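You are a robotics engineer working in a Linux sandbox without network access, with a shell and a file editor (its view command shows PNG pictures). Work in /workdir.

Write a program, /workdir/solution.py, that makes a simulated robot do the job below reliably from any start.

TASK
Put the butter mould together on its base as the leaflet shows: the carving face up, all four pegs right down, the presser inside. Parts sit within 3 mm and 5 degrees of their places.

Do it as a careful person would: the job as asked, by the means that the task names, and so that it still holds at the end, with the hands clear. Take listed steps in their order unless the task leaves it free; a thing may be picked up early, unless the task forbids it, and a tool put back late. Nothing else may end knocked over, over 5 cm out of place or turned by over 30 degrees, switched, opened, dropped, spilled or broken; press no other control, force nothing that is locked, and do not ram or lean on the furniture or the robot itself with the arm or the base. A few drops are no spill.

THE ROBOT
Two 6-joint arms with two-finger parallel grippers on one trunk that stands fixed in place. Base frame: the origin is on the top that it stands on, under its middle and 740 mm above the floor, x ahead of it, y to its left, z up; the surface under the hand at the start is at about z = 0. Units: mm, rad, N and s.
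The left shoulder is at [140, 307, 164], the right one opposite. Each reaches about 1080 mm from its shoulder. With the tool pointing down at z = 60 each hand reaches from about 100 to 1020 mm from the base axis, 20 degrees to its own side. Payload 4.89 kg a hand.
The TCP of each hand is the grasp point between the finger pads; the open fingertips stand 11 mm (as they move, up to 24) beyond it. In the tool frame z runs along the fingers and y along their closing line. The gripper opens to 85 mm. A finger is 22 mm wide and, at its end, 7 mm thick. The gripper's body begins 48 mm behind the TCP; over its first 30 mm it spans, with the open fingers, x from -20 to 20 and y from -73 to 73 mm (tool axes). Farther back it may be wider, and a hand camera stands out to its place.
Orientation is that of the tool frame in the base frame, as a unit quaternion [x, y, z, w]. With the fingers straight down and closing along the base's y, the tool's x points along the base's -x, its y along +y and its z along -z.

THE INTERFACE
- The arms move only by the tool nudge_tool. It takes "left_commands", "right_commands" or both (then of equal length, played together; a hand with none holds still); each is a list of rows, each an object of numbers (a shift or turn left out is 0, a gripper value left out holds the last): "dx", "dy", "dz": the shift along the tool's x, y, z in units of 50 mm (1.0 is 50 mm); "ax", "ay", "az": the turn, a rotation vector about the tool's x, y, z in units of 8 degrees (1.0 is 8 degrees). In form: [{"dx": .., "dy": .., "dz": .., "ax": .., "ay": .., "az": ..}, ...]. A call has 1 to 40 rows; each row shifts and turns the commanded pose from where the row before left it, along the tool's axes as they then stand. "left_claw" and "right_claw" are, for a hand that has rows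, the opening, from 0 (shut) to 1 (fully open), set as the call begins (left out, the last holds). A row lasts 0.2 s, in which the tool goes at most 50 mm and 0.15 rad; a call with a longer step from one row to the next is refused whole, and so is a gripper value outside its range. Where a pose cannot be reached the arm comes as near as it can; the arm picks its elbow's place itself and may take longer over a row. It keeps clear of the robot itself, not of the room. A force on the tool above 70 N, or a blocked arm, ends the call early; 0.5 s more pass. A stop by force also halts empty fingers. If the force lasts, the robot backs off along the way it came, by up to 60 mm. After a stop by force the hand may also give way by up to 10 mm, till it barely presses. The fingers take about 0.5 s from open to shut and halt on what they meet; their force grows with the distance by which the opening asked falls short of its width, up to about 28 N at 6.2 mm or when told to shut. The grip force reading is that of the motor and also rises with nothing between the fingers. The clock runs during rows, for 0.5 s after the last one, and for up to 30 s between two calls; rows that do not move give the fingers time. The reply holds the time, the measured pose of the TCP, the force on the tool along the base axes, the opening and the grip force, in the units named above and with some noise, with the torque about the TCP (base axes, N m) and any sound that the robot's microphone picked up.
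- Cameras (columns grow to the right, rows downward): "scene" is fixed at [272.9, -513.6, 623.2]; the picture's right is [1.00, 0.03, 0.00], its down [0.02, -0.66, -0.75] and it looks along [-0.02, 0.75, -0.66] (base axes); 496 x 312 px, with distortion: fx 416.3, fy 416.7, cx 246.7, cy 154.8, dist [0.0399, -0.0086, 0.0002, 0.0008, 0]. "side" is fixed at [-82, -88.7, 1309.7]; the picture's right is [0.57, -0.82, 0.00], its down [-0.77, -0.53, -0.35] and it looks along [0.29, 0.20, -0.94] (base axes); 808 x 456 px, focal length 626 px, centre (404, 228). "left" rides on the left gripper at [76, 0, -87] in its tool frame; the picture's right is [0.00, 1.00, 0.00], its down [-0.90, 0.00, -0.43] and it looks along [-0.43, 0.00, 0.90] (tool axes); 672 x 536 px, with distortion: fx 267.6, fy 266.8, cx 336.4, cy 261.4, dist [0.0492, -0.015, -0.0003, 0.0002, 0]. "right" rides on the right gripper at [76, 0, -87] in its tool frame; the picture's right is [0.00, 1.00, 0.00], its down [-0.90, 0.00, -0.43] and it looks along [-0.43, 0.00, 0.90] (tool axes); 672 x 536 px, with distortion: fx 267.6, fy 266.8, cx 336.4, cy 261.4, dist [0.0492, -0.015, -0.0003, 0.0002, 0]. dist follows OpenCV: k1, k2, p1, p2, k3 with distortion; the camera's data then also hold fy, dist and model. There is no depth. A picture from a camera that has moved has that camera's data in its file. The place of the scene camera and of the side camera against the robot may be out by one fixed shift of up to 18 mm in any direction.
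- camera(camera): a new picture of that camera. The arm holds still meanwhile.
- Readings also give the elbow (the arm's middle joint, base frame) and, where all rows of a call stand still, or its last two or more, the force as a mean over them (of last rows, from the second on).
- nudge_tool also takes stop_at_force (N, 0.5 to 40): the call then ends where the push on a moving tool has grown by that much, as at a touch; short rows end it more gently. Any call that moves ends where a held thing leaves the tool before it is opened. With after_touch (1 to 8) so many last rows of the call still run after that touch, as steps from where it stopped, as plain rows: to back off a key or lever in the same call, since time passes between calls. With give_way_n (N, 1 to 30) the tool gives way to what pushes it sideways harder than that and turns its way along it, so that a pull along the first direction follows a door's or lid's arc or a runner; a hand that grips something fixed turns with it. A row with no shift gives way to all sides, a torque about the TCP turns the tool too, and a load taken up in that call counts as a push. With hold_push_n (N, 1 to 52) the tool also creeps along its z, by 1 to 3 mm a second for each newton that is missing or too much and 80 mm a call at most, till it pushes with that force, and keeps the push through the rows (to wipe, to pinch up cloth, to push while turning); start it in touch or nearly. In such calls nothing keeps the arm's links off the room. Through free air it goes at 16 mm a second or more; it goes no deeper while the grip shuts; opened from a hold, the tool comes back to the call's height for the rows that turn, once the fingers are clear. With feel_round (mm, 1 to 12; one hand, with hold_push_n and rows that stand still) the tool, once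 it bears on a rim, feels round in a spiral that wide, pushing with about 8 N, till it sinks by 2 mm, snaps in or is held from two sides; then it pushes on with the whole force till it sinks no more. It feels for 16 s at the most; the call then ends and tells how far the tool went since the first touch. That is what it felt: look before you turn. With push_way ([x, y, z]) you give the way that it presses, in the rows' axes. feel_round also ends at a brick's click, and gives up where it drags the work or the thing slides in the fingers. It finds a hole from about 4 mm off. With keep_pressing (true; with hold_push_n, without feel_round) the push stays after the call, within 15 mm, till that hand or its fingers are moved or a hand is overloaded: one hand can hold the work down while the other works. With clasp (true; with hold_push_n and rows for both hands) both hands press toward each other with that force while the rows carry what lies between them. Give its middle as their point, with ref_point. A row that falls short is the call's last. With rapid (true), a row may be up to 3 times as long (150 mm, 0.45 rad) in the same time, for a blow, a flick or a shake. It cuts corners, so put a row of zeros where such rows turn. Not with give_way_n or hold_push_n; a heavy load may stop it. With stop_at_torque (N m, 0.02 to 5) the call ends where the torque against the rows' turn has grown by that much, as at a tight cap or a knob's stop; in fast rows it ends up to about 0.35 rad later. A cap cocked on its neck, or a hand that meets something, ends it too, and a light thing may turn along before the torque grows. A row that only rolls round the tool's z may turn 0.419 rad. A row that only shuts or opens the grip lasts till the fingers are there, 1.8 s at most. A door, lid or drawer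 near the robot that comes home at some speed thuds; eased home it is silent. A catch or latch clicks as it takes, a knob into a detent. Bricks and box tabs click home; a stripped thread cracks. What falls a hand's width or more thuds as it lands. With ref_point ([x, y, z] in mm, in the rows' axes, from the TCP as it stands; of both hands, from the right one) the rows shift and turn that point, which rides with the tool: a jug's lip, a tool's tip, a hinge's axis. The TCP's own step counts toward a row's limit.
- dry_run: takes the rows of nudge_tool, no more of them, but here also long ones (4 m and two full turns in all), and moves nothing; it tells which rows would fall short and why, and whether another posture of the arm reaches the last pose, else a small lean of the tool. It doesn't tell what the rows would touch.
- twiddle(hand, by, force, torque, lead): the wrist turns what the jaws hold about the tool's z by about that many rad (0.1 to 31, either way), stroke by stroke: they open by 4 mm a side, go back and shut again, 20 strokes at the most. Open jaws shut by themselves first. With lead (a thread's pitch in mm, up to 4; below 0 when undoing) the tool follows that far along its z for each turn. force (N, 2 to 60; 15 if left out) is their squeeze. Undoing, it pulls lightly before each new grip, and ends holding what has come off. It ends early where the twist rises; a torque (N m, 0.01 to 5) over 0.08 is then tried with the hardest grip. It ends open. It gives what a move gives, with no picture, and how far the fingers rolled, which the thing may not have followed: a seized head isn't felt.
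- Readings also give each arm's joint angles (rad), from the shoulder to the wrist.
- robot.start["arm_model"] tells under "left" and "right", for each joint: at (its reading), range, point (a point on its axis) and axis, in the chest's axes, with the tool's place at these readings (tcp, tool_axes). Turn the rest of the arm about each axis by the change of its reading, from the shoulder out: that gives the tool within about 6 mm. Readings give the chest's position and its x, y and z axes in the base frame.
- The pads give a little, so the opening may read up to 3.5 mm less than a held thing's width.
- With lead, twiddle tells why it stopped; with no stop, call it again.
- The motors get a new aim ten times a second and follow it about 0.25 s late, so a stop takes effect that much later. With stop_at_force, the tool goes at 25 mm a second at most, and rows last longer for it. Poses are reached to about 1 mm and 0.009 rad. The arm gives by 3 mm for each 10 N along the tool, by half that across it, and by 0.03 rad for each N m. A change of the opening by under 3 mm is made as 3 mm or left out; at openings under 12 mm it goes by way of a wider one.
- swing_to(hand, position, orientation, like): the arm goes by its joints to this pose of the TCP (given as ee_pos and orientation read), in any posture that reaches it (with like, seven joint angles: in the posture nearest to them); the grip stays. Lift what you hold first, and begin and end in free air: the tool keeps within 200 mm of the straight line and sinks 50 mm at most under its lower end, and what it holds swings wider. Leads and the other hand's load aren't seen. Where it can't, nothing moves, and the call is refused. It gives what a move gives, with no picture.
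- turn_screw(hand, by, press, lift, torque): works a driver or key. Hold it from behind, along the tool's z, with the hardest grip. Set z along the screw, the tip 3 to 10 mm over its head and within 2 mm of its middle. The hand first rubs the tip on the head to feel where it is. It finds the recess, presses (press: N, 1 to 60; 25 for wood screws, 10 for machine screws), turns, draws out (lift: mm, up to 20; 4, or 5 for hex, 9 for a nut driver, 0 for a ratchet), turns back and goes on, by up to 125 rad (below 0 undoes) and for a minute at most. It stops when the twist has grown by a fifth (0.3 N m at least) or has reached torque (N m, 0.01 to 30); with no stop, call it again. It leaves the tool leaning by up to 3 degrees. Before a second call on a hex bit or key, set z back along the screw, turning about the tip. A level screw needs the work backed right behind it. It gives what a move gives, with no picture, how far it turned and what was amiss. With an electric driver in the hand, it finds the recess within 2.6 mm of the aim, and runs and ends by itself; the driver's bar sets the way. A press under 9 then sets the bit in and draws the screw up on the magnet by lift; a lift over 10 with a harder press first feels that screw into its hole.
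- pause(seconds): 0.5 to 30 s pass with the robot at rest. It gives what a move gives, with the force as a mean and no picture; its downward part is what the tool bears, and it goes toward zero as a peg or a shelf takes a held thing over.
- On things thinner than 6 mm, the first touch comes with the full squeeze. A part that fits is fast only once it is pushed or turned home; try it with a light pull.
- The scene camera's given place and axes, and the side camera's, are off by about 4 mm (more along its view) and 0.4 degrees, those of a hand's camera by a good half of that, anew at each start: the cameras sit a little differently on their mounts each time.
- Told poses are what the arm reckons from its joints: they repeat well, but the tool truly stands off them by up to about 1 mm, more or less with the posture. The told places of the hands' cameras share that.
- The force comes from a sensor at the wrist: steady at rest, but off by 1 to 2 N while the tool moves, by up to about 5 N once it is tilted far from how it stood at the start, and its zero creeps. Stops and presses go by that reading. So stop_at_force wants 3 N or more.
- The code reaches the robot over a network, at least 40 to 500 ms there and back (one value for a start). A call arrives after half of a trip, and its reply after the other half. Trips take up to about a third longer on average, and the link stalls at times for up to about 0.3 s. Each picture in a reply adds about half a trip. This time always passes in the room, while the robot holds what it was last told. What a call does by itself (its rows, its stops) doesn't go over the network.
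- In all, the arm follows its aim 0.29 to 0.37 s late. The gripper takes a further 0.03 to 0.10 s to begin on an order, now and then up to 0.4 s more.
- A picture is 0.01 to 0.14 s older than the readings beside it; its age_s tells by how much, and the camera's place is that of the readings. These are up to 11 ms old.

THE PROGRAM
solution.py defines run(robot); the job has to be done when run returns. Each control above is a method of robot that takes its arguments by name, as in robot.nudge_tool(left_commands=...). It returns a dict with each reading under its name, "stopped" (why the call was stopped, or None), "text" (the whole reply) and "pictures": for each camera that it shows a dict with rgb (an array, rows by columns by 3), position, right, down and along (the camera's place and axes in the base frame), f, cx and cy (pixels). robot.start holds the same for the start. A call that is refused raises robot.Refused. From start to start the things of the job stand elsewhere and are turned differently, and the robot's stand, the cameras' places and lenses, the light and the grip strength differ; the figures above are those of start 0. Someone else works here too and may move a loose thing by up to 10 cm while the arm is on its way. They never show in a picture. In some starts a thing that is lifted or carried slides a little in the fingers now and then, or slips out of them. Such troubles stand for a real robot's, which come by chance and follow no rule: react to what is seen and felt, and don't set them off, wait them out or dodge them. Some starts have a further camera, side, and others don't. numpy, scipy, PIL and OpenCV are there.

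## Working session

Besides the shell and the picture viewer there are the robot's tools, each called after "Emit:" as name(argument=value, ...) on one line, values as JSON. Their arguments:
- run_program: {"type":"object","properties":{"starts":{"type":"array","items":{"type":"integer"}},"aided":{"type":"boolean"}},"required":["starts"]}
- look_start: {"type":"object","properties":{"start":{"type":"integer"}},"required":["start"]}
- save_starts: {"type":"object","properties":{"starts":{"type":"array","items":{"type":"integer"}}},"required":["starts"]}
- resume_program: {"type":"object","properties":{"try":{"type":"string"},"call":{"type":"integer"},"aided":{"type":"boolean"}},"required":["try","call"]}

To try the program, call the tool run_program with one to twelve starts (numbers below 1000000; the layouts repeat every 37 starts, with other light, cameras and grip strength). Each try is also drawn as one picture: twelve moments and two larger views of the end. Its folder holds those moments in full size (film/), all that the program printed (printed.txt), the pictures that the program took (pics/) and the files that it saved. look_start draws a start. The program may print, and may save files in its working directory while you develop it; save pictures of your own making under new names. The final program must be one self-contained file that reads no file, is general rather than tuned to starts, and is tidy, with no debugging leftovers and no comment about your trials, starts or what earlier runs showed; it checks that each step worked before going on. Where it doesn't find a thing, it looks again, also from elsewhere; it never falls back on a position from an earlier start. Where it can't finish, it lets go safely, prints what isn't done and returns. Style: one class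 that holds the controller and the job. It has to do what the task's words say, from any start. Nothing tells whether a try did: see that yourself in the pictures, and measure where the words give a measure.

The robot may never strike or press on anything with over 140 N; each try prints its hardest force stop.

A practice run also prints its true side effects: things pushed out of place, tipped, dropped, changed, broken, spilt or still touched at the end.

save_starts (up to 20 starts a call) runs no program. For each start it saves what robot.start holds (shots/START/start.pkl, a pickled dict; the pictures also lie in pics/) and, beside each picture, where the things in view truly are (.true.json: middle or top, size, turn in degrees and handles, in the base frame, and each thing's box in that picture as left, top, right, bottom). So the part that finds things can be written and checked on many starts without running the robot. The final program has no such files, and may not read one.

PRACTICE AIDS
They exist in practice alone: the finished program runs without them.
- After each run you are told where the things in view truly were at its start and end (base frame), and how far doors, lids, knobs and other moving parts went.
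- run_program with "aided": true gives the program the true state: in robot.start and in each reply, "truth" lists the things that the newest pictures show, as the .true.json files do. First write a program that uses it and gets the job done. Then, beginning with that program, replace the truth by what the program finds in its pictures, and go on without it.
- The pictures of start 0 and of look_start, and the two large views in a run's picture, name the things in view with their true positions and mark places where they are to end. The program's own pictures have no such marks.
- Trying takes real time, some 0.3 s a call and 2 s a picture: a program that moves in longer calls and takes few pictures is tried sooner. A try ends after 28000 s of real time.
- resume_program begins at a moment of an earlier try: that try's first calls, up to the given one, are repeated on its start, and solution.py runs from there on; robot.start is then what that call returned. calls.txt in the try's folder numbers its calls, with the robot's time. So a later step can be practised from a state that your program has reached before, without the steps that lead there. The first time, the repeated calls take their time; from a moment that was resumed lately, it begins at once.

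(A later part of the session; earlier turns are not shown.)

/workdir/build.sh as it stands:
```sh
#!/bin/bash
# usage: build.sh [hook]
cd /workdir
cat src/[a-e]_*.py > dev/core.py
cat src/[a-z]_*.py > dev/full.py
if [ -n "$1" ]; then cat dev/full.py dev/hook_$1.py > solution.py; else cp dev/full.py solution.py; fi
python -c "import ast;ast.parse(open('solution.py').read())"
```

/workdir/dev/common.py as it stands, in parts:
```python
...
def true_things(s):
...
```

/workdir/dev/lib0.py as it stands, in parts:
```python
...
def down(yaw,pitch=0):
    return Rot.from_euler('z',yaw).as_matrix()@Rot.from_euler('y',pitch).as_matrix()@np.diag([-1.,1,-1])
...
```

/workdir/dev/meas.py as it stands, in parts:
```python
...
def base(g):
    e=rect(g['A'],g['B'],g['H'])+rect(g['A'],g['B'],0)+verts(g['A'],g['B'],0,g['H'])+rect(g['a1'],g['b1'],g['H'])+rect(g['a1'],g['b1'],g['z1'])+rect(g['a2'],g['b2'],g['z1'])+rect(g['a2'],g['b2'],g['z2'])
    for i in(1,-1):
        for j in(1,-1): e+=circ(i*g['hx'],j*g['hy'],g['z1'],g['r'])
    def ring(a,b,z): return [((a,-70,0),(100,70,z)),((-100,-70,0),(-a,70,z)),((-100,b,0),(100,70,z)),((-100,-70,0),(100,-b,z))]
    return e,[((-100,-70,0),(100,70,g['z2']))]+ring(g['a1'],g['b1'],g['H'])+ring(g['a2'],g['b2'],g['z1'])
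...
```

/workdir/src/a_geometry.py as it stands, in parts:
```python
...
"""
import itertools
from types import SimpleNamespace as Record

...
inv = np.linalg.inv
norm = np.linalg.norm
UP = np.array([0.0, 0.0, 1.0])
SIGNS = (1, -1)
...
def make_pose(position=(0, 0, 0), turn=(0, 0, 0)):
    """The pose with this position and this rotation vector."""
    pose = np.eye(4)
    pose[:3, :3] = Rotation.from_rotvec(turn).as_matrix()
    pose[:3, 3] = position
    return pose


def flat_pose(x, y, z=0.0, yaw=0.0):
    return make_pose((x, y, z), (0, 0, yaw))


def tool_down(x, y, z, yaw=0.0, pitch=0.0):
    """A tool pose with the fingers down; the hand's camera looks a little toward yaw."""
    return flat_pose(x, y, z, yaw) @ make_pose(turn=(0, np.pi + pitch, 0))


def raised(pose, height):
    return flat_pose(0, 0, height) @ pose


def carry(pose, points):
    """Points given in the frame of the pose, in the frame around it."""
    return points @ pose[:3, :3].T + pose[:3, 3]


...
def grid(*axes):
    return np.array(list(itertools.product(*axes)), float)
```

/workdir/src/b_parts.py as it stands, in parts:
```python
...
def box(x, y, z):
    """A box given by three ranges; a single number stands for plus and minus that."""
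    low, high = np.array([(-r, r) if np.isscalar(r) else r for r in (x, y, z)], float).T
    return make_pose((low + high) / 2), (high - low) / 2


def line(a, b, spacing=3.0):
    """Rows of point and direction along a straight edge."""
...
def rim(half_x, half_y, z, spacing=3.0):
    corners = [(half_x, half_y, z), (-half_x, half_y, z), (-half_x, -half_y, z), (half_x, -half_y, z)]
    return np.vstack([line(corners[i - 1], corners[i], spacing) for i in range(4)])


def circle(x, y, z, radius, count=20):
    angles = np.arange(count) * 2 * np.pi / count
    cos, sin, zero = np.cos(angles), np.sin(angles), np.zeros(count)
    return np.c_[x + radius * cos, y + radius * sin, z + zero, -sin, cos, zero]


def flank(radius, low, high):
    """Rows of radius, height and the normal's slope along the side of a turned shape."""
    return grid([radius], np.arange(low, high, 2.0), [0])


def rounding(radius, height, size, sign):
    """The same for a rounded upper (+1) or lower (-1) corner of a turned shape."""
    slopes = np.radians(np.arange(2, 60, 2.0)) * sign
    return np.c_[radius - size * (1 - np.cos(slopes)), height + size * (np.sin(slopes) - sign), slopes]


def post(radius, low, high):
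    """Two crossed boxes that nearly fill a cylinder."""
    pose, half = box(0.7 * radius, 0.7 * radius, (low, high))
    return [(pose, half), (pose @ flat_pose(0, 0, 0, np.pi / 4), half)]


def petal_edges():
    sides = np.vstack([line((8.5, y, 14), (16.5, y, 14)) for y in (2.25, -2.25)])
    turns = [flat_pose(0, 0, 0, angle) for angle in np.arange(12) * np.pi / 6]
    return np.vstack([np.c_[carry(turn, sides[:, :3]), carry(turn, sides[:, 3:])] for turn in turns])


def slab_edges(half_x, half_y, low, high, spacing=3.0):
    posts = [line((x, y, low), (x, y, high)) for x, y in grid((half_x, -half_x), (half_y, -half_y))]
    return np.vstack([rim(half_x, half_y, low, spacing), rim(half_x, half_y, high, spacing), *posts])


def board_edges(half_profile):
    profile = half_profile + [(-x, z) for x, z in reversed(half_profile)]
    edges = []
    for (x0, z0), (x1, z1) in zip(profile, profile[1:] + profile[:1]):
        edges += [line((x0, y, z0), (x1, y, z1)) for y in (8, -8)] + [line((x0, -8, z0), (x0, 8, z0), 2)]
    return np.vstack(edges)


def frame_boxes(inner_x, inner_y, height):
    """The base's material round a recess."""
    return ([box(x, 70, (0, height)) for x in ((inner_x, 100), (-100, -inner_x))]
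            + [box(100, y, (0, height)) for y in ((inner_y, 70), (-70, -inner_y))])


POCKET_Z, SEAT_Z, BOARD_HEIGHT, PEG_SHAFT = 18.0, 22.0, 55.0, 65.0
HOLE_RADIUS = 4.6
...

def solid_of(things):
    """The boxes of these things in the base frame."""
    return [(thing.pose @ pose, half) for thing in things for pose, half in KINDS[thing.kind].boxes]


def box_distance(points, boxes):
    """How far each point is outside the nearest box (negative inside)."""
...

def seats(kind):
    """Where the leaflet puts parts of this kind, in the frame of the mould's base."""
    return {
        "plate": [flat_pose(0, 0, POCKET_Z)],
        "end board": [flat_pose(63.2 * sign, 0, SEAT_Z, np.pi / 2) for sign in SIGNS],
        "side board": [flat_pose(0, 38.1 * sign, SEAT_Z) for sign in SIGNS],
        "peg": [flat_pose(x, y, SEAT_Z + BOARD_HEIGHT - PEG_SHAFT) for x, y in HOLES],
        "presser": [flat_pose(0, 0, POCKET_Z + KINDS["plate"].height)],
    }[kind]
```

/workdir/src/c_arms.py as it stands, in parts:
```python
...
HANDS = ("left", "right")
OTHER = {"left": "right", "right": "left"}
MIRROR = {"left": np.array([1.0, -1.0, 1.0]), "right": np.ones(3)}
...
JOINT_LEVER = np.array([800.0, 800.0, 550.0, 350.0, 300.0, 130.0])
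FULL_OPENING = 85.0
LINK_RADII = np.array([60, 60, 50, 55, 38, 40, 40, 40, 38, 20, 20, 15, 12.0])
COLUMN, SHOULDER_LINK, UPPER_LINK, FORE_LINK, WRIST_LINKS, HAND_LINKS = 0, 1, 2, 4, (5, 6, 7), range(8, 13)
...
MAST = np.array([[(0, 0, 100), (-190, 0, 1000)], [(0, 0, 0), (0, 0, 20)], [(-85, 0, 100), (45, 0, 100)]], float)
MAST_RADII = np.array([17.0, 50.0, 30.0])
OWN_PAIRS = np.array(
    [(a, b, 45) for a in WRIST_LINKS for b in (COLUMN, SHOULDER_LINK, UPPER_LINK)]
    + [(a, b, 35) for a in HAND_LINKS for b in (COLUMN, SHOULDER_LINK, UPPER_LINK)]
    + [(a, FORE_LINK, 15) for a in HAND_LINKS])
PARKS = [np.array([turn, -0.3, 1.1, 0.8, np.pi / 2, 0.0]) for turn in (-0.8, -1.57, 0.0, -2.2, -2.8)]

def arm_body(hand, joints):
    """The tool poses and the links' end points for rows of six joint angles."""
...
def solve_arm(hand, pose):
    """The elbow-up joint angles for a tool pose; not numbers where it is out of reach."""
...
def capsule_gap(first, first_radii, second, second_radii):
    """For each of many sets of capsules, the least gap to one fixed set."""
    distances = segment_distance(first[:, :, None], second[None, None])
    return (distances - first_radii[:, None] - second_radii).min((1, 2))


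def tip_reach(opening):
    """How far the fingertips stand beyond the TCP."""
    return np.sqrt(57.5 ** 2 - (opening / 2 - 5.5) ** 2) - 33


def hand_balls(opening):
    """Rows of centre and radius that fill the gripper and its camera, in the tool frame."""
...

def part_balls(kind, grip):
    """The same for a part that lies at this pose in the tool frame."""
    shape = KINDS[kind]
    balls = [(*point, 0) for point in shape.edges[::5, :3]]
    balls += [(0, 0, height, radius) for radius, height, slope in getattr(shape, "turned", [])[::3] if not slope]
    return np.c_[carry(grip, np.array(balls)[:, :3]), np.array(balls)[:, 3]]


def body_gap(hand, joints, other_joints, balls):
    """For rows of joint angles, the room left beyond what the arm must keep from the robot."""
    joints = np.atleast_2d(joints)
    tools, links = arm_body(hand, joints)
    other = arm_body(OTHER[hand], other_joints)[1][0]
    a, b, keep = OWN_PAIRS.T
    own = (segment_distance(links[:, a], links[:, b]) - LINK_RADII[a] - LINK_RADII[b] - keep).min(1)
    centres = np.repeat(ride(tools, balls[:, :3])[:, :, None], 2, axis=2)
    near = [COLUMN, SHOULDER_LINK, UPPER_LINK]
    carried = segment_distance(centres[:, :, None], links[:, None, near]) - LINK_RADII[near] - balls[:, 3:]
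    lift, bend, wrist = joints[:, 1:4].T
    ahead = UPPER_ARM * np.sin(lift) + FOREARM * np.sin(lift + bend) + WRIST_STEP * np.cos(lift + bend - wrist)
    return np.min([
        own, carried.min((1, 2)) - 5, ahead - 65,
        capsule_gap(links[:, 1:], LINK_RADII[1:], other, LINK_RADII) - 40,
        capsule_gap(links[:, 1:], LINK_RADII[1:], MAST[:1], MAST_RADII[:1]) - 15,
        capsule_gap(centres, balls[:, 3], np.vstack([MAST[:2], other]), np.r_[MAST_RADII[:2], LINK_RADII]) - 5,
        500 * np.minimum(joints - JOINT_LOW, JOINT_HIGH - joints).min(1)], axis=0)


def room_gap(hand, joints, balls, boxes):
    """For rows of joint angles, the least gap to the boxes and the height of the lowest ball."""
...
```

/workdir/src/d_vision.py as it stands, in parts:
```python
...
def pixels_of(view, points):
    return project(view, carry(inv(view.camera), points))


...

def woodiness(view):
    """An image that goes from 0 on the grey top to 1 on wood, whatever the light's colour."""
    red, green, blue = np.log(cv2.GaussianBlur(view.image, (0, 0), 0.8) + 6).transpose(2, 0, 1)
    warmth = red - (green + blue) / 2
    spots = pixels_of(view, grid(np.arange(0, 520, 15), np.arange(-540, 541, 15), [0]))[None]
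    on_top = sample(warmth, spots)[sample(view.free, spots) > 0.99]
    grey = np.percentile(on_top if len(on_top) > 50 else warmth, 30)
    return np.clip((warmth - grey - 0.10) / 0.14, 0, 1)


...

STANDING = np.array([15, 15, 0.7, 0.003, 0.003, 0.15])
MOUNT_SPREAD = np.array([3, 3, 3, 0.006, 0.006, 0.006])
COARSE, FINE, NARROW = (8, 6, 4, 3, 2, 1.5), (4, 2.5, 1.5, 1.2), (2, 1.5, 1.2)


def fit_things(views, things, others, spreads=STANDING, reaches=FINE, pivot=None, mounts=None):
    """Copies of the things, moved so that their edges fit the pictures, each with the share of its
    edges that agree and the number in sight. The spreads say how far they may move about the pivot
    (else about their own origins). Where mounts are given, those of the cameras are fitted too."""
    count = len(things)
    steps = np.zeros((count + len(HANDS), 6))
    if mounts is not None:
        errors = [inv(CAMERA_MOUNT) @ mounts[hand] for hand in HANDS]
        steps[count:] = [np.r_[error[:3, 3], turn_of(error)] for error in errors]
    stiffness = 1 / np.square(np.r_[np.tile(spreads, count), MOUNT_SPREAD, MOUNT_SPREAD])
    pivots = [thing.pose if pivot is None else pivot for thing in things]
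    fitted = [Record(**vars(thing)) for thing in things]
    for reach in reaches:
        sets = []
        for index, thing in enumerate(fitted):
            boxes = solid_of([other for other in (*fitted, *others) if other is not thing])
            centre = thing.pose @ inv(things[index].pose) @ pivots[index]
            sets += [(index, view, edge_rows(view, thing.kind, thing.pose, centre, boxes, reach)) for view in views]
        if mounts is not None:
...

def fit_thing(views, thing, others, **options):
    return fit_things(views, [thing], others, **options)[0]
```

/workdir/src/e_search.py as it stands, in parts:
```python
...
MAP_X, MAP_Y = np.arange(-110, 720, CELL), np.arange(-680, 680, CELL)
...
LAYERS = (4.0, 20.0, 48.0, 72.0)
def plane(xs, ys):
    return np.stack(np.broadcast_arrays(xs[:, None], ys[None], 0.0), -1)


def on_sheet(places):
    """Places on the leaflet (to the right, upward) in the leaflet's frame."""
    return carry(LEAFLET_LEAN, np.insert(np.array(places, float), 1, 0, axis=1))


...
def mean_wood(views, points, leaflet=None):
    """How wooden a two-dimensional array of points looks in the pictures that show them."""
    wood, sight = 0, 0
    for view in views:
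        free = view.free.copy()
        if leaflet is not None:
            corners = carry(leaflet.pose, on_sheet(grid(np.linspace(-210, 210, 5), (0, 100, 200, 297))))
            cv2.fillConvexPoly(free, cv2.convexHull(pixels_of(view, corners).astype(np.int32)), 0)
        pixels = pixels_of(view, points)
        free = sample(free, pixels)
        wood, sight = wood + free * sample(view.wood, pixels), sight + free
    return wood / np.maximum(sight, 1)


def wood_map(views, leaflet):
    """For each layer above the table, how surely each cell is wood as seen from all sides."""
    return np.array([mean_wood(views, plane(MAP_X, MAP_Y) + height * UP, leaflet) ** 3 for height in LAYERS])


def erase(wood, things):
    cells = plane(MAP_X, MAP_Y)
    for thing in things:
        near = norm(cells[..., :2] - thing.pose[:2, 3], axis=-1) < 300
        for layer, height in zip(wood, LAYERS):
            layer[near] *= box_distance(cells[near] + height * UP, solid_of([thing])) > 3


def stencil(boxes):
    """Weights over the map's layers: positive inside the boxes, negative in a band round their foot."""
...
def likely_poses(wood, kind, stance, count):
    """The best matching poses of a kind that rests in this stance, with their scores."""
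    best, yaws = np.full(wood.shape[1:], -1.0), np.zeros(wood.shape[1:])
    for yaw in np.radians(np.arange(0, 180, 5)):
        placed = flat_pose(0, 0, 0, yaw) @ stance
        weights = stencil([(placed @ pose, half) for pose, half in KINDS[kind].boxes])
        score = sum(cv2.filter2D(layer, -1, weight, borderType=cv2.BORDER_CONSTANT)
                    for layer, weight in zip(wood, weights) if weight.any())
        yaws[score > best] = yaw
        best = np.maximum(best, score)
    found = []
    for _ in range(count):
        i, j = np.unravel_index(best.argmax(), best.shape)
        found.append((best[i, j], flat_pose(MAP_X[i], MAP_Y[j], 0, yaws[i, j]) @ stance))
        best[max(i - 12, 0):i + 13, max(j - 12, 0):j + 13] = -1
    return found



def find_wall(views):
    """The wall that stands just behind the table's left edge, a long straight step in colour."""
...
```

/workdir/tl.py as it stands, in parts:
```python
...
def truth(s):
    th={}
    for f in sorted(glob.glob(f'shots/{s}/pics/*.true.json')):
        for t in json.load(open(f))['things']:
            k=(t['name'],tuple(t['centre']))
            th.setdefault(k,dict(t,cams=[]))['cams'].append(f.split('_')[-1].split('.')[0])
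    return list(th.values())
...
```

```bash
cd /workdir && cp -r src /tmp/src_old && python - <<'E'
import re
def sub(f,a,b,n=1):
    s=open(f).read(); assert a in s,(f,a); open(f,'w').write(s.replace(a,b,n))
f='src/a_geometry.py'
sub(f,'import itertools\n','import functools\nimport itertools\n')
sub(f,'''def carry(pose, points):''','''def backed(tool, distance):
    return tool @ flat_pose(0, 0, -distance)


def tilt(tool):
    """The angle by which the fingers point away from straight down."""
    return np.arccos(np.clip(-tool[2, 2], -1, 1))


def carry(pose, points):''')
f='src/b_parts.py'
s=open(f).read()
a=s.index('POCKET_Z, SEAT_Z'); b=s.index('def solid_of')
s=s[:a]+'''def pinch(width, closing, height, slides=(0,), depths=(6, 3, 0, -3)):
    """Two opposite faces to take a part by: their distance, the turns that lay the fingers' closing
    line across them, the places on them, and how far beyond such a place the fingertips may stand."""
    return Record(width=width, closing=closing, height=height, slides=slides, depths=depths)


ACROSS = [flat_pose(0, 0, 0, yaw) for yaw in (0, np.pi)]
ALONG = [flat_pose(0, 0, 0, sign * np.pi / 2) for sign in SIGNS]
AROUND = [flat_pose(0, 0, 0, yaw) for yaw in np.arange(12) * np.pi / 6]
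UPRIGHT = [make_pose(turn=(sign * np.pi / 2, 0, 0)) for sign in SIGNS]

POCKET_Z, SEAT_Z, BOARD_HEIGHT, PEG_SHAFT = 18.0, 22.0, 55.0, 65.0
HOLE_RADIUS = 4.6
HOLES = grid((63, -63), (38, -38))
BLOCK_HOLES = [flat_pose(x, 0, 8) for x in (-75, -25, 25, 75)]
LEAFLET_LEAN = make_pose(turn=(-np.radians(28), 0, 0))

# foot: half of the underside's size; rolls: the turns about x, in degrees, in which it can rest;
# slack: how far above its seat a seated part may be measured
KINDS = {
    "base": Record(
        height=26, rolls=[0],
        boxes=[box(100, 70, (0, POCKET_Z)), *frame_boxes(71.8, 46.8, 26), *frame_boxes(55.2, 30.2, SEAT_Z)],
        edges=np.vstack([slab_edges(100, 70, 0, 26, 4), rim(71.8, 46.8, 26), rim(55.2, 30.2, SEAT_Z),
                         *(circle(x, y, SEAT_Z, HOLE_RADIUS) for x, y in HOLES)])),
    "plate": Record(
        height=14, foot=(54.5, 29.5), rolls=[0, 180, 90], slack=1.8,
        pinches=[pinch(59, ACROSS, 11.5, (0, 15, -15, 30, -30)), pinch(14, UPRIGHT, 7, (35, -35), [6])],
        boxes=[box(54.3, 29.3, (0.4, 13.6))],
        edges=np.vstack([slab_edges(54.3, 29.3, 0.4, 13.6), petal_edges()])),
    "end board": Record(
        height=BOARD_HEIGHT, foot=(46, 8), rolls=[0, 90, 180], slack=2.2,
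        pinches=[pinch(16, ACROSS, 38, (0, 15, -15), [6]), pinch(59, ALONG, 42),
                 pinch(55, UPRIGHT, 27.5, (0, 20, -20)), pinch(16, ACROSS, 17, (0, 30, -30), [6])],
        boxes=[box(46, 8, (0, 27.3)), box(29.5, 8, (0, BOARD_HEIGHT))],
        edges=np.vstack([board_edges([(46, 0), (46, 27.3), (29.5, 27.3), (29.5, BOARD_HEIGHT)]),
                         *(circle(x, 0, 27.3, HOLE_RADIUS) for x in (38, -38))])),
    "side board": Record(
        height=BOARD_HEIGHT, foot=(54.5, 8), rolls=[0, 90, 180], slack=2.2,
        pinches=[pinch(16, ACROSS, 38, (0, 20, -20, 40, -40), [6]),
                 pinch(55, UPRIGHT, 27.5, (0, 20, -20, 35, -35)), pinch(16, ACROSS, 17, (0, 35, -35), [6])],
        boxes=[box(54.5, 8, (0, BOARD_HEIGHT)), box(71, 8, (27.7, BOARD_HEIGHT))],
        edges=np.vstack([board_edges([(54.5, 0), (54.5, 27.7), (71, 27.7), (71, BOARD_HEIGHT)]),
                         *(circle(x, 0, BOARD_HEIGHT, HOLE_RADIUS) for x in (63, -63))])),
    "peg": Record(
        height=81, foot=(0, 0), rolls=[87], slack=4.5,
        pinches=[pinch(15, AROUND, 74, depths=(6, 3)), pinch(8, AROUND, 28, depths=(6, 3))],
        boxes=post(4, 0, PEG_SHAFT) + post(7.5, PEG_SHAFT, 80),
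        edges=circle(0, 0, 0.3, 3.8, 36),
        turned=np.vstack([flank(4, 2, PEG_SHAFT), flank(7.5, PEG_SHAFT + 1, 77),
                          rounding(7.5, PEG_SHAFT, 0.5, -1), rounding(7.5, 81, 3.3, 1)])),
    "presser": Record(
        height=84, foot=(54, 29), rolls=[0, 101], slack=3.0,
        pinches=[pinch(32, AROUND, 66, depths=[6]), pinch(18, AROUND, 32, depths=[6]),
                 pinch(12, UPRIGHT, 6, (35, -35), [6])],
        boxes=[box(53.8, 28.8, (0.4, 11.6))] + post(9, 12, 60) + post(16, 60, 82),
        edges=slab_edges(53.8, 28.8, 0.4, 11.6),
        turned=np.vstack([flank(9, 24, 56), flank(16, 64, 78), rounding(16, 84, 6, 1)])),
    "peg block": Record(height=36, rolls=[0], boxes=[box(100, 25, (0, 36))], edges=slab_edges(100, 25, 0, 36, 4)),
    "carving": Record(height=14, boxes=[], edges=petal_edges()),
    "leaflet": Record(
        boxes=[(LEAFLET_LEAN @ make_pose((0, 25, 149)), np.array([210, 25, 149.0])),
               box(210, (50, 195), (0, 100)), box(210, (135, 195), (0, 265))]),
    "open fingers": Record(
        boxes=[],
        edges=np.vstack([edge for y in (42.5, -42.5) for edge in (
            line((-10.5, y, 4), (-10.5, y, -10), 2), line((9, y, 10.4), (-9, y, 10.4), 2),
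            line((11, y, 7.35), (11, 1.19 * y, 7.35), 1))])),
}


'''+s[b:]
s=s.replace('63.2 * sign','63 * sign').replace('38.1 * sign','38 * sign')
s=s.replace('''def seats(kind):''','''def part_balls(kind, pose):
    """Rows of centre and radius that outline a part at this pose."""
    shape = KINDS[kind]
    balls = [(*point, 0) for point in shape.edges[::5, :3]]
    balls += [(0, 0, height, radius) for radius, height, slope in getattr(shape, "turned", [])[::3] if not slope]
    return placed(pose, np.array(balls))


def placed(pose, balls):
    return np.c_[carry(pose, balls[:, :3]), balls[:, 3]]


def bottom(balls):
    return (balls[:, 2] - balls[:, 3]).min()


def middle(thing):
    return carry(thing.pose, KINDS[thing.kind].height / 2 * UP)


def resting(kind, turn):
    """The pose of a thing that is turned so and touches the table, its middle over the origin."""
    pose = make_pose(turn=turn) @ flat_pose(0, 0, -KINDS[kind].height / 2)
    return raised(pose, -bottom(part_balls(kind, pose)))


def alike(kind):
    """The turns of a thing that leave it looking the same."""
    return AROUND if kind == "peg" else ACROSS


def seats(kind):''')
s+='''

def misfit(kind, seat, pose):
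    """How far a part's ends are beside their places, how high its highest corner is, and its lean."""
    offset, foot = inv(seat) @ pose, KINDS[kind].foot
    return (norm(offset[:2, 3]) + foot[0] * abs(offset[1, 0]), offset[2, 3] + np.abs(offset[2, :2]) @ foot,
            np.arccos(min(offset[2, 2], 1)))
'''
open(f,'w').write(s)
f='src/c_arms.py'
s=open(f).read()
a=s.index('def part_balls'); b=s.index('def body_gap'); s=s[:a]+s[b:]
s=s.replace("[turn, -0.3, 1.1, 0.8, np.pi / 2, 0.0]","[turn, -0.3, 0.65, 0.35, np.pi / 2, 0.0]")
s=s.replace("MAST_RADII = np.array([17.0, 50.0, 30.0])\n","MAST_RADII = np.array([17.0, 50.0, 30.0])\nBRACKET = box((-114, 76), 31, (88, 113))\n")
open(f,'w').write(s)
f='src/d_vision.py'
sub(f,'''def woodiness(view):''','''def blank(view, free, points):
    """Clears that part of the image in which a convex thing with these corners stands."""
    cv2.fillConvexPoly(free, cv2.convexHull(pixels_of(view, points).round().astype(np.int32)), 0)


def woodiness(view):''')
sub(f,'''STANDING = np.array([15, 15, 0.7, 0.003, 0.003, 0.15])
''','''STANDING = np.array([15, 15, 0.7, 0.003, 0.003, 0.15])
SEATED = np.array([2, 2, 2, 0.03, 0.03, 0.03])
LEANING = np.array([15, 15, 10, 0.3, 0.3, 0.3])
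''')
sub(f,"(else about their own origins)","(else about their own middles)")
sub(f,"pivots = [thing.pose if pivot is None else pivot for thing in things]","pivots = [make_pose(middle(thing)) if pivot is None else pivot for thing in things]")
s=open(f).read()
s=s[:s.index('def fit_thing(')]+'''def fit_thing(views, kind, pose, others, **options):
    return fit_things(views, [Record(kind=kind, pose=pose)], others, **options)[0]


def best_fit(views, kind, poses, others, enough=0.72, **options):
    """The fit from the first of the poses, unless that is poor and another gives a clearly better one."""
    best = fit_thing(views, kind, poses[0], others, **options)
    if best.agreement < enough:
        options["reaches"] = COARSE
        other = max((fit_thing(views, kind, pose, others, **options) for pose in poses), key=lambda fit: fit.agreement)
        return other if other.agreement > best.agreement + 0.08 else best
    return best
'''
open(f,'w').write(s)
f='src/e_search.py'
sub(f,'''            corners = carry(leaflet.pose, on_sheet(grid(np.linspace(-210, 210, 5), (0, 100, 200, 297))))
            cv2.fillConvexPoly(free, cv2.convexHull(pixels_of(view, corners).astype(np.int32)), 0)
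''','''            blank(view, free, carry(leaflet.pose, on_sheet(grid(np.linspace(-210, 210, 5), (0, 100, 200, 297)))))
''')
sub(f,'''    return np.array([mean_wood(views, plane(MAP_X, MAP_Y) + height * UP, leaflet) ** 3 for height in LAYERS])
''','''    wood = np.array([mean_wood(views, plane(MAP_X, MAP_Y) + height * UP, leaflet) ** 3 for height in LAYERS])
    erase(wood, [leaflet])
    return wood
''')
sub(f,'''    for yaw in np.radians(np.arange(0, 180, 5)):
        placed = flat_pose(0, 0, 0, yaw) @ stance
        weights = stencil([(placed @ pose, half) for pose, half in KINDS[kind].boxes])
''','''    for yaw in np.radians(np.arange(0, 180 if abs(stance[2, 2]) > 0.99 else 360, 5)):
        weights = stencil(solid_of([Record(kind=kind, pose=flat_pose(0, 0, 0, yaw) @ stance)]))
''')
sub(f,'''    return found



def find_wall''','''    return found


def find_wall''')
E
cat > src/e_zgrasps.py <<'E'


# ---------------------------------------------------------------------------------------------
# Choosing grasps

CRUISE_HEIGHT = 120.0
FINGER_ROOM, HANDOVER_ROOM = 10.0, 16.0
STAND_OFF, HANDOVER_STAND_OFF = 36.0, 140.0
STEEPEST = np.radians(55)
HAND_GAP = 14.0


@functools.cache
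def grasps(kind):
    """The ways to hold a part, each with its tool pose in the part's frame, its width and a cost."""
    shape, found = KINDS[kind], []
    for rank, faces in enumerate(shape.pinches):
        balls = hand_balls(faces.width)
        for slide, closing, pitch, depth in itertools.product(
                faces.slides, faces.closing, np.radians(np.arange(-180, 180, 15)), faces.depths):
            tool = backed(flat_pose(slide, 0, faces.height) @ closing @ tool_down(0, 0, 0, 0, pitch),
                          tip_reach(faces.width) - depth)
            if (box_distance(carry(tool, balls[:, :3]), shape.boxes) - balls[:, 3]).min() > -0.5:
                found.append(Record(tool=tool, width=faces.width, cost=3 * rank + abs(slide) / 5 + 6 - depth))
    return found


def reach_path(tool):
    """The empty hand's poses from a grasp back along the fingers, then up to cruising height."""
    clear = backed(tool, STAND_OFF)
    rise = max(0, CRUISE_HEIGHT - bottom(placed(clear, hand_balls(40))))
    return [tool, backed(tool, STAND_OFF / 2), clear, raised(clear, rise / 2), raised(clear, rise)]


def lift_path(kind, pose, grasp):
    """The loaded hand's poses up to cruising height, round the bracket if the part is under that."""
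    balls = np.vstack([part_balls(kind, pose), placed(pose @ grasp.tool, hand_balls(grasp.width))])
    shadow = carry(pose, KINDS[kind].edges[:, :3]) * [1, 1, 0] + BRACKET[0][2, 3] * UP
    shifts = sorted(grid((0, 15, 30, 45), (0, 15, -15, 30, -30, 45, -45), [0]), key=norm)
    shift = next((shift for shift in shifts if box_distance(shadow + shift, [BRACKET]).min() > 6), shifts[0])
    tool, heights = pose @ grasp.tool, np.linspace(20, max(20, CRUISE_HEIGHT - bottom(balls)), 5)
    return [tool, raised(tool, 20)] + [flat_pose(*shift[:2], height) @ tool for height in heights]


def parks(hand, boxes):
    """The postures in which an arm can wait out of the way."""
    return (park for park in PARKS if room_gap(hand, park, hand_balls(FULL_OPENING), boxes)[0] > 15)


def tightness(hand, tools, grasp, kind, boxes):
    """A cost for how tight these tool poses are with the other arm parked; infinite if they can't be had."""
    joints = np.array([solve_arm(hand, tool) for tool in tools])
    if np.isnan(joints).any():
        return np.inf
    balls = np.vstack([hand_balls(grasp.width + FINGER_ROOM), hand_balls(grasp.width)[:3]])
    room = room_gap(hand, joints, balls, boxes)[0].min()
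    if room < 0.5:
        return np.inf
    balls = np.vstack([balls, part_balls(kind, inv(grasp.tool))])
    body = -np.inf
    for park in parks(OTHER[hand], boxes):
        body = max(body, body_gap(hand, joints, park, balls).min())
        if body > 20:
            break
    return np.inf if body < 0 else max(0, 5 - room) * 2 + max(0, 20 - body) / 2


def awkwardness(hand, kind, pose, grasp, boxes):
    """The cost of taking or leaving a part at this pose with this grasp."""
    balls = placed(pose @ grasp.tool, hand_balls(grasp.width + FINGER_ROOM))
    if (box_distance(balls[:, :3], boxes) - balls[:, 3]).min() < 0.5:
        return np.inf
    return tightness(hand, reach_path(pose @ grasp.tool) + lift_path(kind, pose, grasp)[1:], grasp, kind, boxes)


def effort(start, goal):
    return np.abs(goal - start) @ JOINT_LEVER / 1500


def best_leave(hand, kind, grasp, start, targets, boxes, limit=np.inf):
    """The cheapest pose, of those that look like one of the targets, at which to leave a held part."""
    poses = [target @ turn for target in targets for turn in alike(kind) if tilt(target @ grasp.tool) < STEEPEST]
    costs = [20 * tilt(pose @ grasp.tool) + effort(start, solve_arm(hand, pose @ grasp.tool)) for pose in poses]
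    best = None
    for index in np.argsort(costs)[:16]:
        if costs[index] + 1 < limit:
            cost = costs[index] + awkwardness(hand, kind, poses[index], grasp, boxes)
            if cost < limit:
                best, limit = Record(cost=cost, pose=poses[index]), cost
    return best


def best_take(part, joints, boxes, sequel):
    """The cheapest hand and grasp for taking a part, or None.

    sequel(hand, grasp, joints at the grasp, highest cost) plans what is to be done with it then."""
    options = [(grasp.cost + 20 * tilt(part.pose @ grasp.tool), grasp) for grasp in grasps(part.kind)
               if tilt(part.pose @ grasp.tool) < STEEPEST]
    best, limit = None, np.inf
    for cost, grasp in sorted(options, key=lambda option: option[0]):
        for hand in HANDS:
            start = solve_arm(hand, part.pose @ grasp.tool)
            total = cost + effort(joints[hand], start)
            if total + 2 < limit:
                total += awkwardness(hand, part.kind, part.pose, grasp, boxes)
                rest = sequel(hand, grasp, start, limit - total) if total < limit else None
                if rest:
                    best, limit = Record(hand=hand, grasp=grasp), total + rest.cost
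    return best


def meeting(giver, kind, held, grasp, spots, boxes):
    """A pose of a part at which both hands, leaning toward each other, can hold it; or None."""
    taker = OTHER[giver]
    up, across = -(held.tool + grasp.tool)[:3, 2], (grasp.tool - held.tool)[:3, 2] * MIRROR[taker][1]
    turn = Rotation.align_vectors([UP, (0, 1, 0)], [up, across])[0].as_rotvec()
    for spot, yaw in itertools.product(spots, np.radians((0, 30, -30, 60, -60, 90, -90))):
        pose = flat_pose(*spot, CRUISE_HEIGHT + 15, yaw) @ resting(kind, turn)
        near, far = ([solve_arm(hand, backed(pose @ hold.tool, distance))
                      for hand, hold in ((giver, held), (taker, grasp))] for distance in (0, HANDOVER_STAND_OFF))
        if np.isnan([near, far]).any():
            continue
        arms = [arm_body(hand, joints)[1][:, :HAND_LINKS[1]] for hand, joints in zip((giver, taker), near)]
        radii = LINK_RADII[:HAND_LINKS[1]]
        if capsule_gap(arms[0], radii, arms[1][0], radii) > 40 and all(
                body_gap(hand, far[i], near[1 - i], hand_balls(hold.width)) > 0
                and tightness(hand, [pose @ hold.tool], hold, kind, boxes) < 8
                for i, (hand, hold) in enumerate(((giver, held), (taker, grasp)))):
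            return pose
    return None


def best_handover(giver, kind, held, spots, boxes, limit=np.inf):
    """The most upright grasp with which the other hand can take a held part over, and where; or None."""
    own = placed(held.tool, hand_balls(held.width + HANDOVER_ROOM))
    steepest = max(tilt(held.tool) - 0.5, 0.8)
    options = [(grasp.cost + 40 * tilt(grasp.tool), grasp) for grasp in grasps(kind)
               if tilt(grasp.tool) < steepest and -0.3 < held.tool[:3, 2] @ grasp.tool[:3, 2] < 0.55]
    for cost, grasp in sorted((option for option in options if option[0] < limit), key=lambda option: option[0]):
        other = placed(grasp.tool, hand_balls(grasp.width + HANDOVER_ROOM))
        if (norm(own[:, None, :3] - other[:, :3], axis=2) - own[:, 3:] - other[:, 3]).min() > HAND_GAP:
            pose = meeting(giver, kind, held, grasp, spots, boxes)
            if pose is not None:
                return Record(cost=cost, grasp=grasp, pose=pose)
    return None
E
./build.sh; cat > dev/t9.py <<'E'
from common import *
def room(s):
    b=[t for t in truth(s) if 'basin' in t['name']][0]
    return [box((690,900),2000,2000),box(2000,(max(595,b['centre'][1]+1210),2000),2000),box(2000,2000,(-50,0)),BRACKET]
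J={h:PARKS[0] for h in HANDS}
if __name__=='__main__':
  t0=time.time()
  for k in('plate','end board','side board','peg','presser'): print(k,len(grasps(k)),end=' ')
  print(time.time()-t0)
  for s in [int(a) for a in sys.argv[1:]] or range(37):
    TT=true_things(s); base=[t for t in TT if t.kind=='base'][0]; o=[]; t0=time.time(); R=room(s)
    for kind in('plate','end board','side board','peg','presser'):
        free=[base.pose@f for f in seats(kind)]
        for th in sorted([t for t in TT if t.kind==kind],key=lambda t:norm((t.pose-base.pose)[:3,3])):
            boxes=R+solid_of([t for t in TT if t is not th])
            b=best_take(th,J,boxes,lambda h,g,j,l:best_leave(h,kind,g,j,free,boxes,l))
            if b:
                g=b.grasp; l=best_leave(b.hand,kind,g,solve_arm(b.hand,th.pose@g.tool),free,boxes)
                c=g.cost+40*tilt(g.tool)
                o.append(f'{b.hand[0]}'+(f'[{kind[:3]} c{g.cost:.0f} w{g.width} p{np.degrees(tilt(g.tool)):.0f}]' if c>2 else '')); th.pose=l.pose
                free=[f for f in free if norm((f-l.pose)[:3,3])>5]
            else:
                pk=best_take(th,J,boxes,lambda *a:Record(cost=0))
                o.append(f'<{kind} NONE {th.pose[:2,3]} {pk and (pk.hand,pk.grasp.cost,tilt(pk.grasp.tool))}>'); th.pose=free.pop(0)
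    print(s,' '.join(o),'%.1f'%(time.time()-t0))
E
python dev/t9.py
```

```text
plate 944 end board 928 side board 1118 peg 1104 presser 372 0.3425278663635254
0 l[pla c9 w59 p0] r l r l r l r r l 18.6
1 r[pla c3 w59 p0] l[end c3 w59 p0] r l r r r r r l 11.4
2 r[pla c12 w59 p15] r l l l r r r r l 23.7
3 r[pla c3 w59 p0] l l l r r r r r l 13.2
4 r[pla c3 w59 p0] l l l l r r r r l 13.1
5 r[pla c3 w59 p0] l r l r[sid c4 w16 p0] r l r r l 12.3
6 r[pla c3 w59 p0] l l l l r r r r l 15.2
7 r[pla c3 w59 p0] l[end c3 w16 p0] l l l r r r r l 12.2
8 l[pla c3 w59 p0] l l r[sid c4 w16 p0] l r r r r l 14.7
9 l[pla c3 w59 p0] l l r r r l r r l 11.2
10 l[pla c3 w59 p0] l l r l r r r r l 12.1
11 l[pla c3 w59 p0] l r[end c3 w16 p0] l l r r r l[peg c3 w15 p15] l[pre c0 w32 p15] 27.1
12 l[pla c3 w59 p0] l l r[sid c8 w16 p0] l r r r r l 14.4
13 r[pla c3 w59 p0] l l l l r r r r l 11.4
14 l[pla c3 w59 p0] l l l r[sid c4 w16 p15] r l r r l 16.3
15 r[pla c3 w59 p0] r r l l r r r r l[pre c0 w32 p15] 12.5
16 l[pla c3 w59 p0] l r l l l r r r l 15.8
17 r[pla c3 w59 p0] l l l r r l r r l 10.8
18 r[pla c3 w59 p0] l l r l r r r r l 10.1
19 r[pla c3 w59 p0] l[end c3 w59 p0] l l l r r r r r 10.3
20 r[pla c6 w59 p0] r l l l r r r r l 14.8
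21 l[pla c3 w59 p0] l l l r r r r r l[pre c0 w32 p15] 11.6
22 l[pla c9 w59 p0] l l l r r r r r l 11.5
23 l[pla c3 w59 p0] l l <side board NONE [144. 293.] ('right', 8.0, np.float64(0.26179938779914974))> l[sid c0 w16 p15] r r r r l 20.1
24 l[pla c9 w59 p0] l r l l r r r r l 18.2
25 r[pla c9 w59 p0] r r l l[sid c4 w16 p15] l l r r l 13.2
26 r[pla c3 w59 p0] l l l r[sid c0 w16 p30] r r r r[peg c3 w15 p0] l 23.1
27 r[pla c12 w59 p30] l l l l[sid c4 w16 p0] r r r r l 23.3
28 r[pla c3 w59 p0] r l l l l r r r l 9.6
29 r[pla c12 w59 p15] r r l r[sid c4 w16 p0] r r r r[peg c3 w15 p15] l 47.9
30 r[pla c3 w59 p0] l r l l r l r r l 10.3
31 l[pla c3 w59 p0] l l l l[sid c8 w16 p0] r r r r r 10.2
32 r[pla c3 w59 p0] l l l l r r r r l 9.3
33 r[pla c6 w59 p0] l l l l l r r r l 11.6
34 r[pla c3 w59 p0] l l r[sid c4 w16 p0] l r l r r l 10.8
35 r[pla c9 w59 p0] l l l l r r r r l 13.5
36 l[pla c12 w59 p15] l l l l r r r r l 17.3
```

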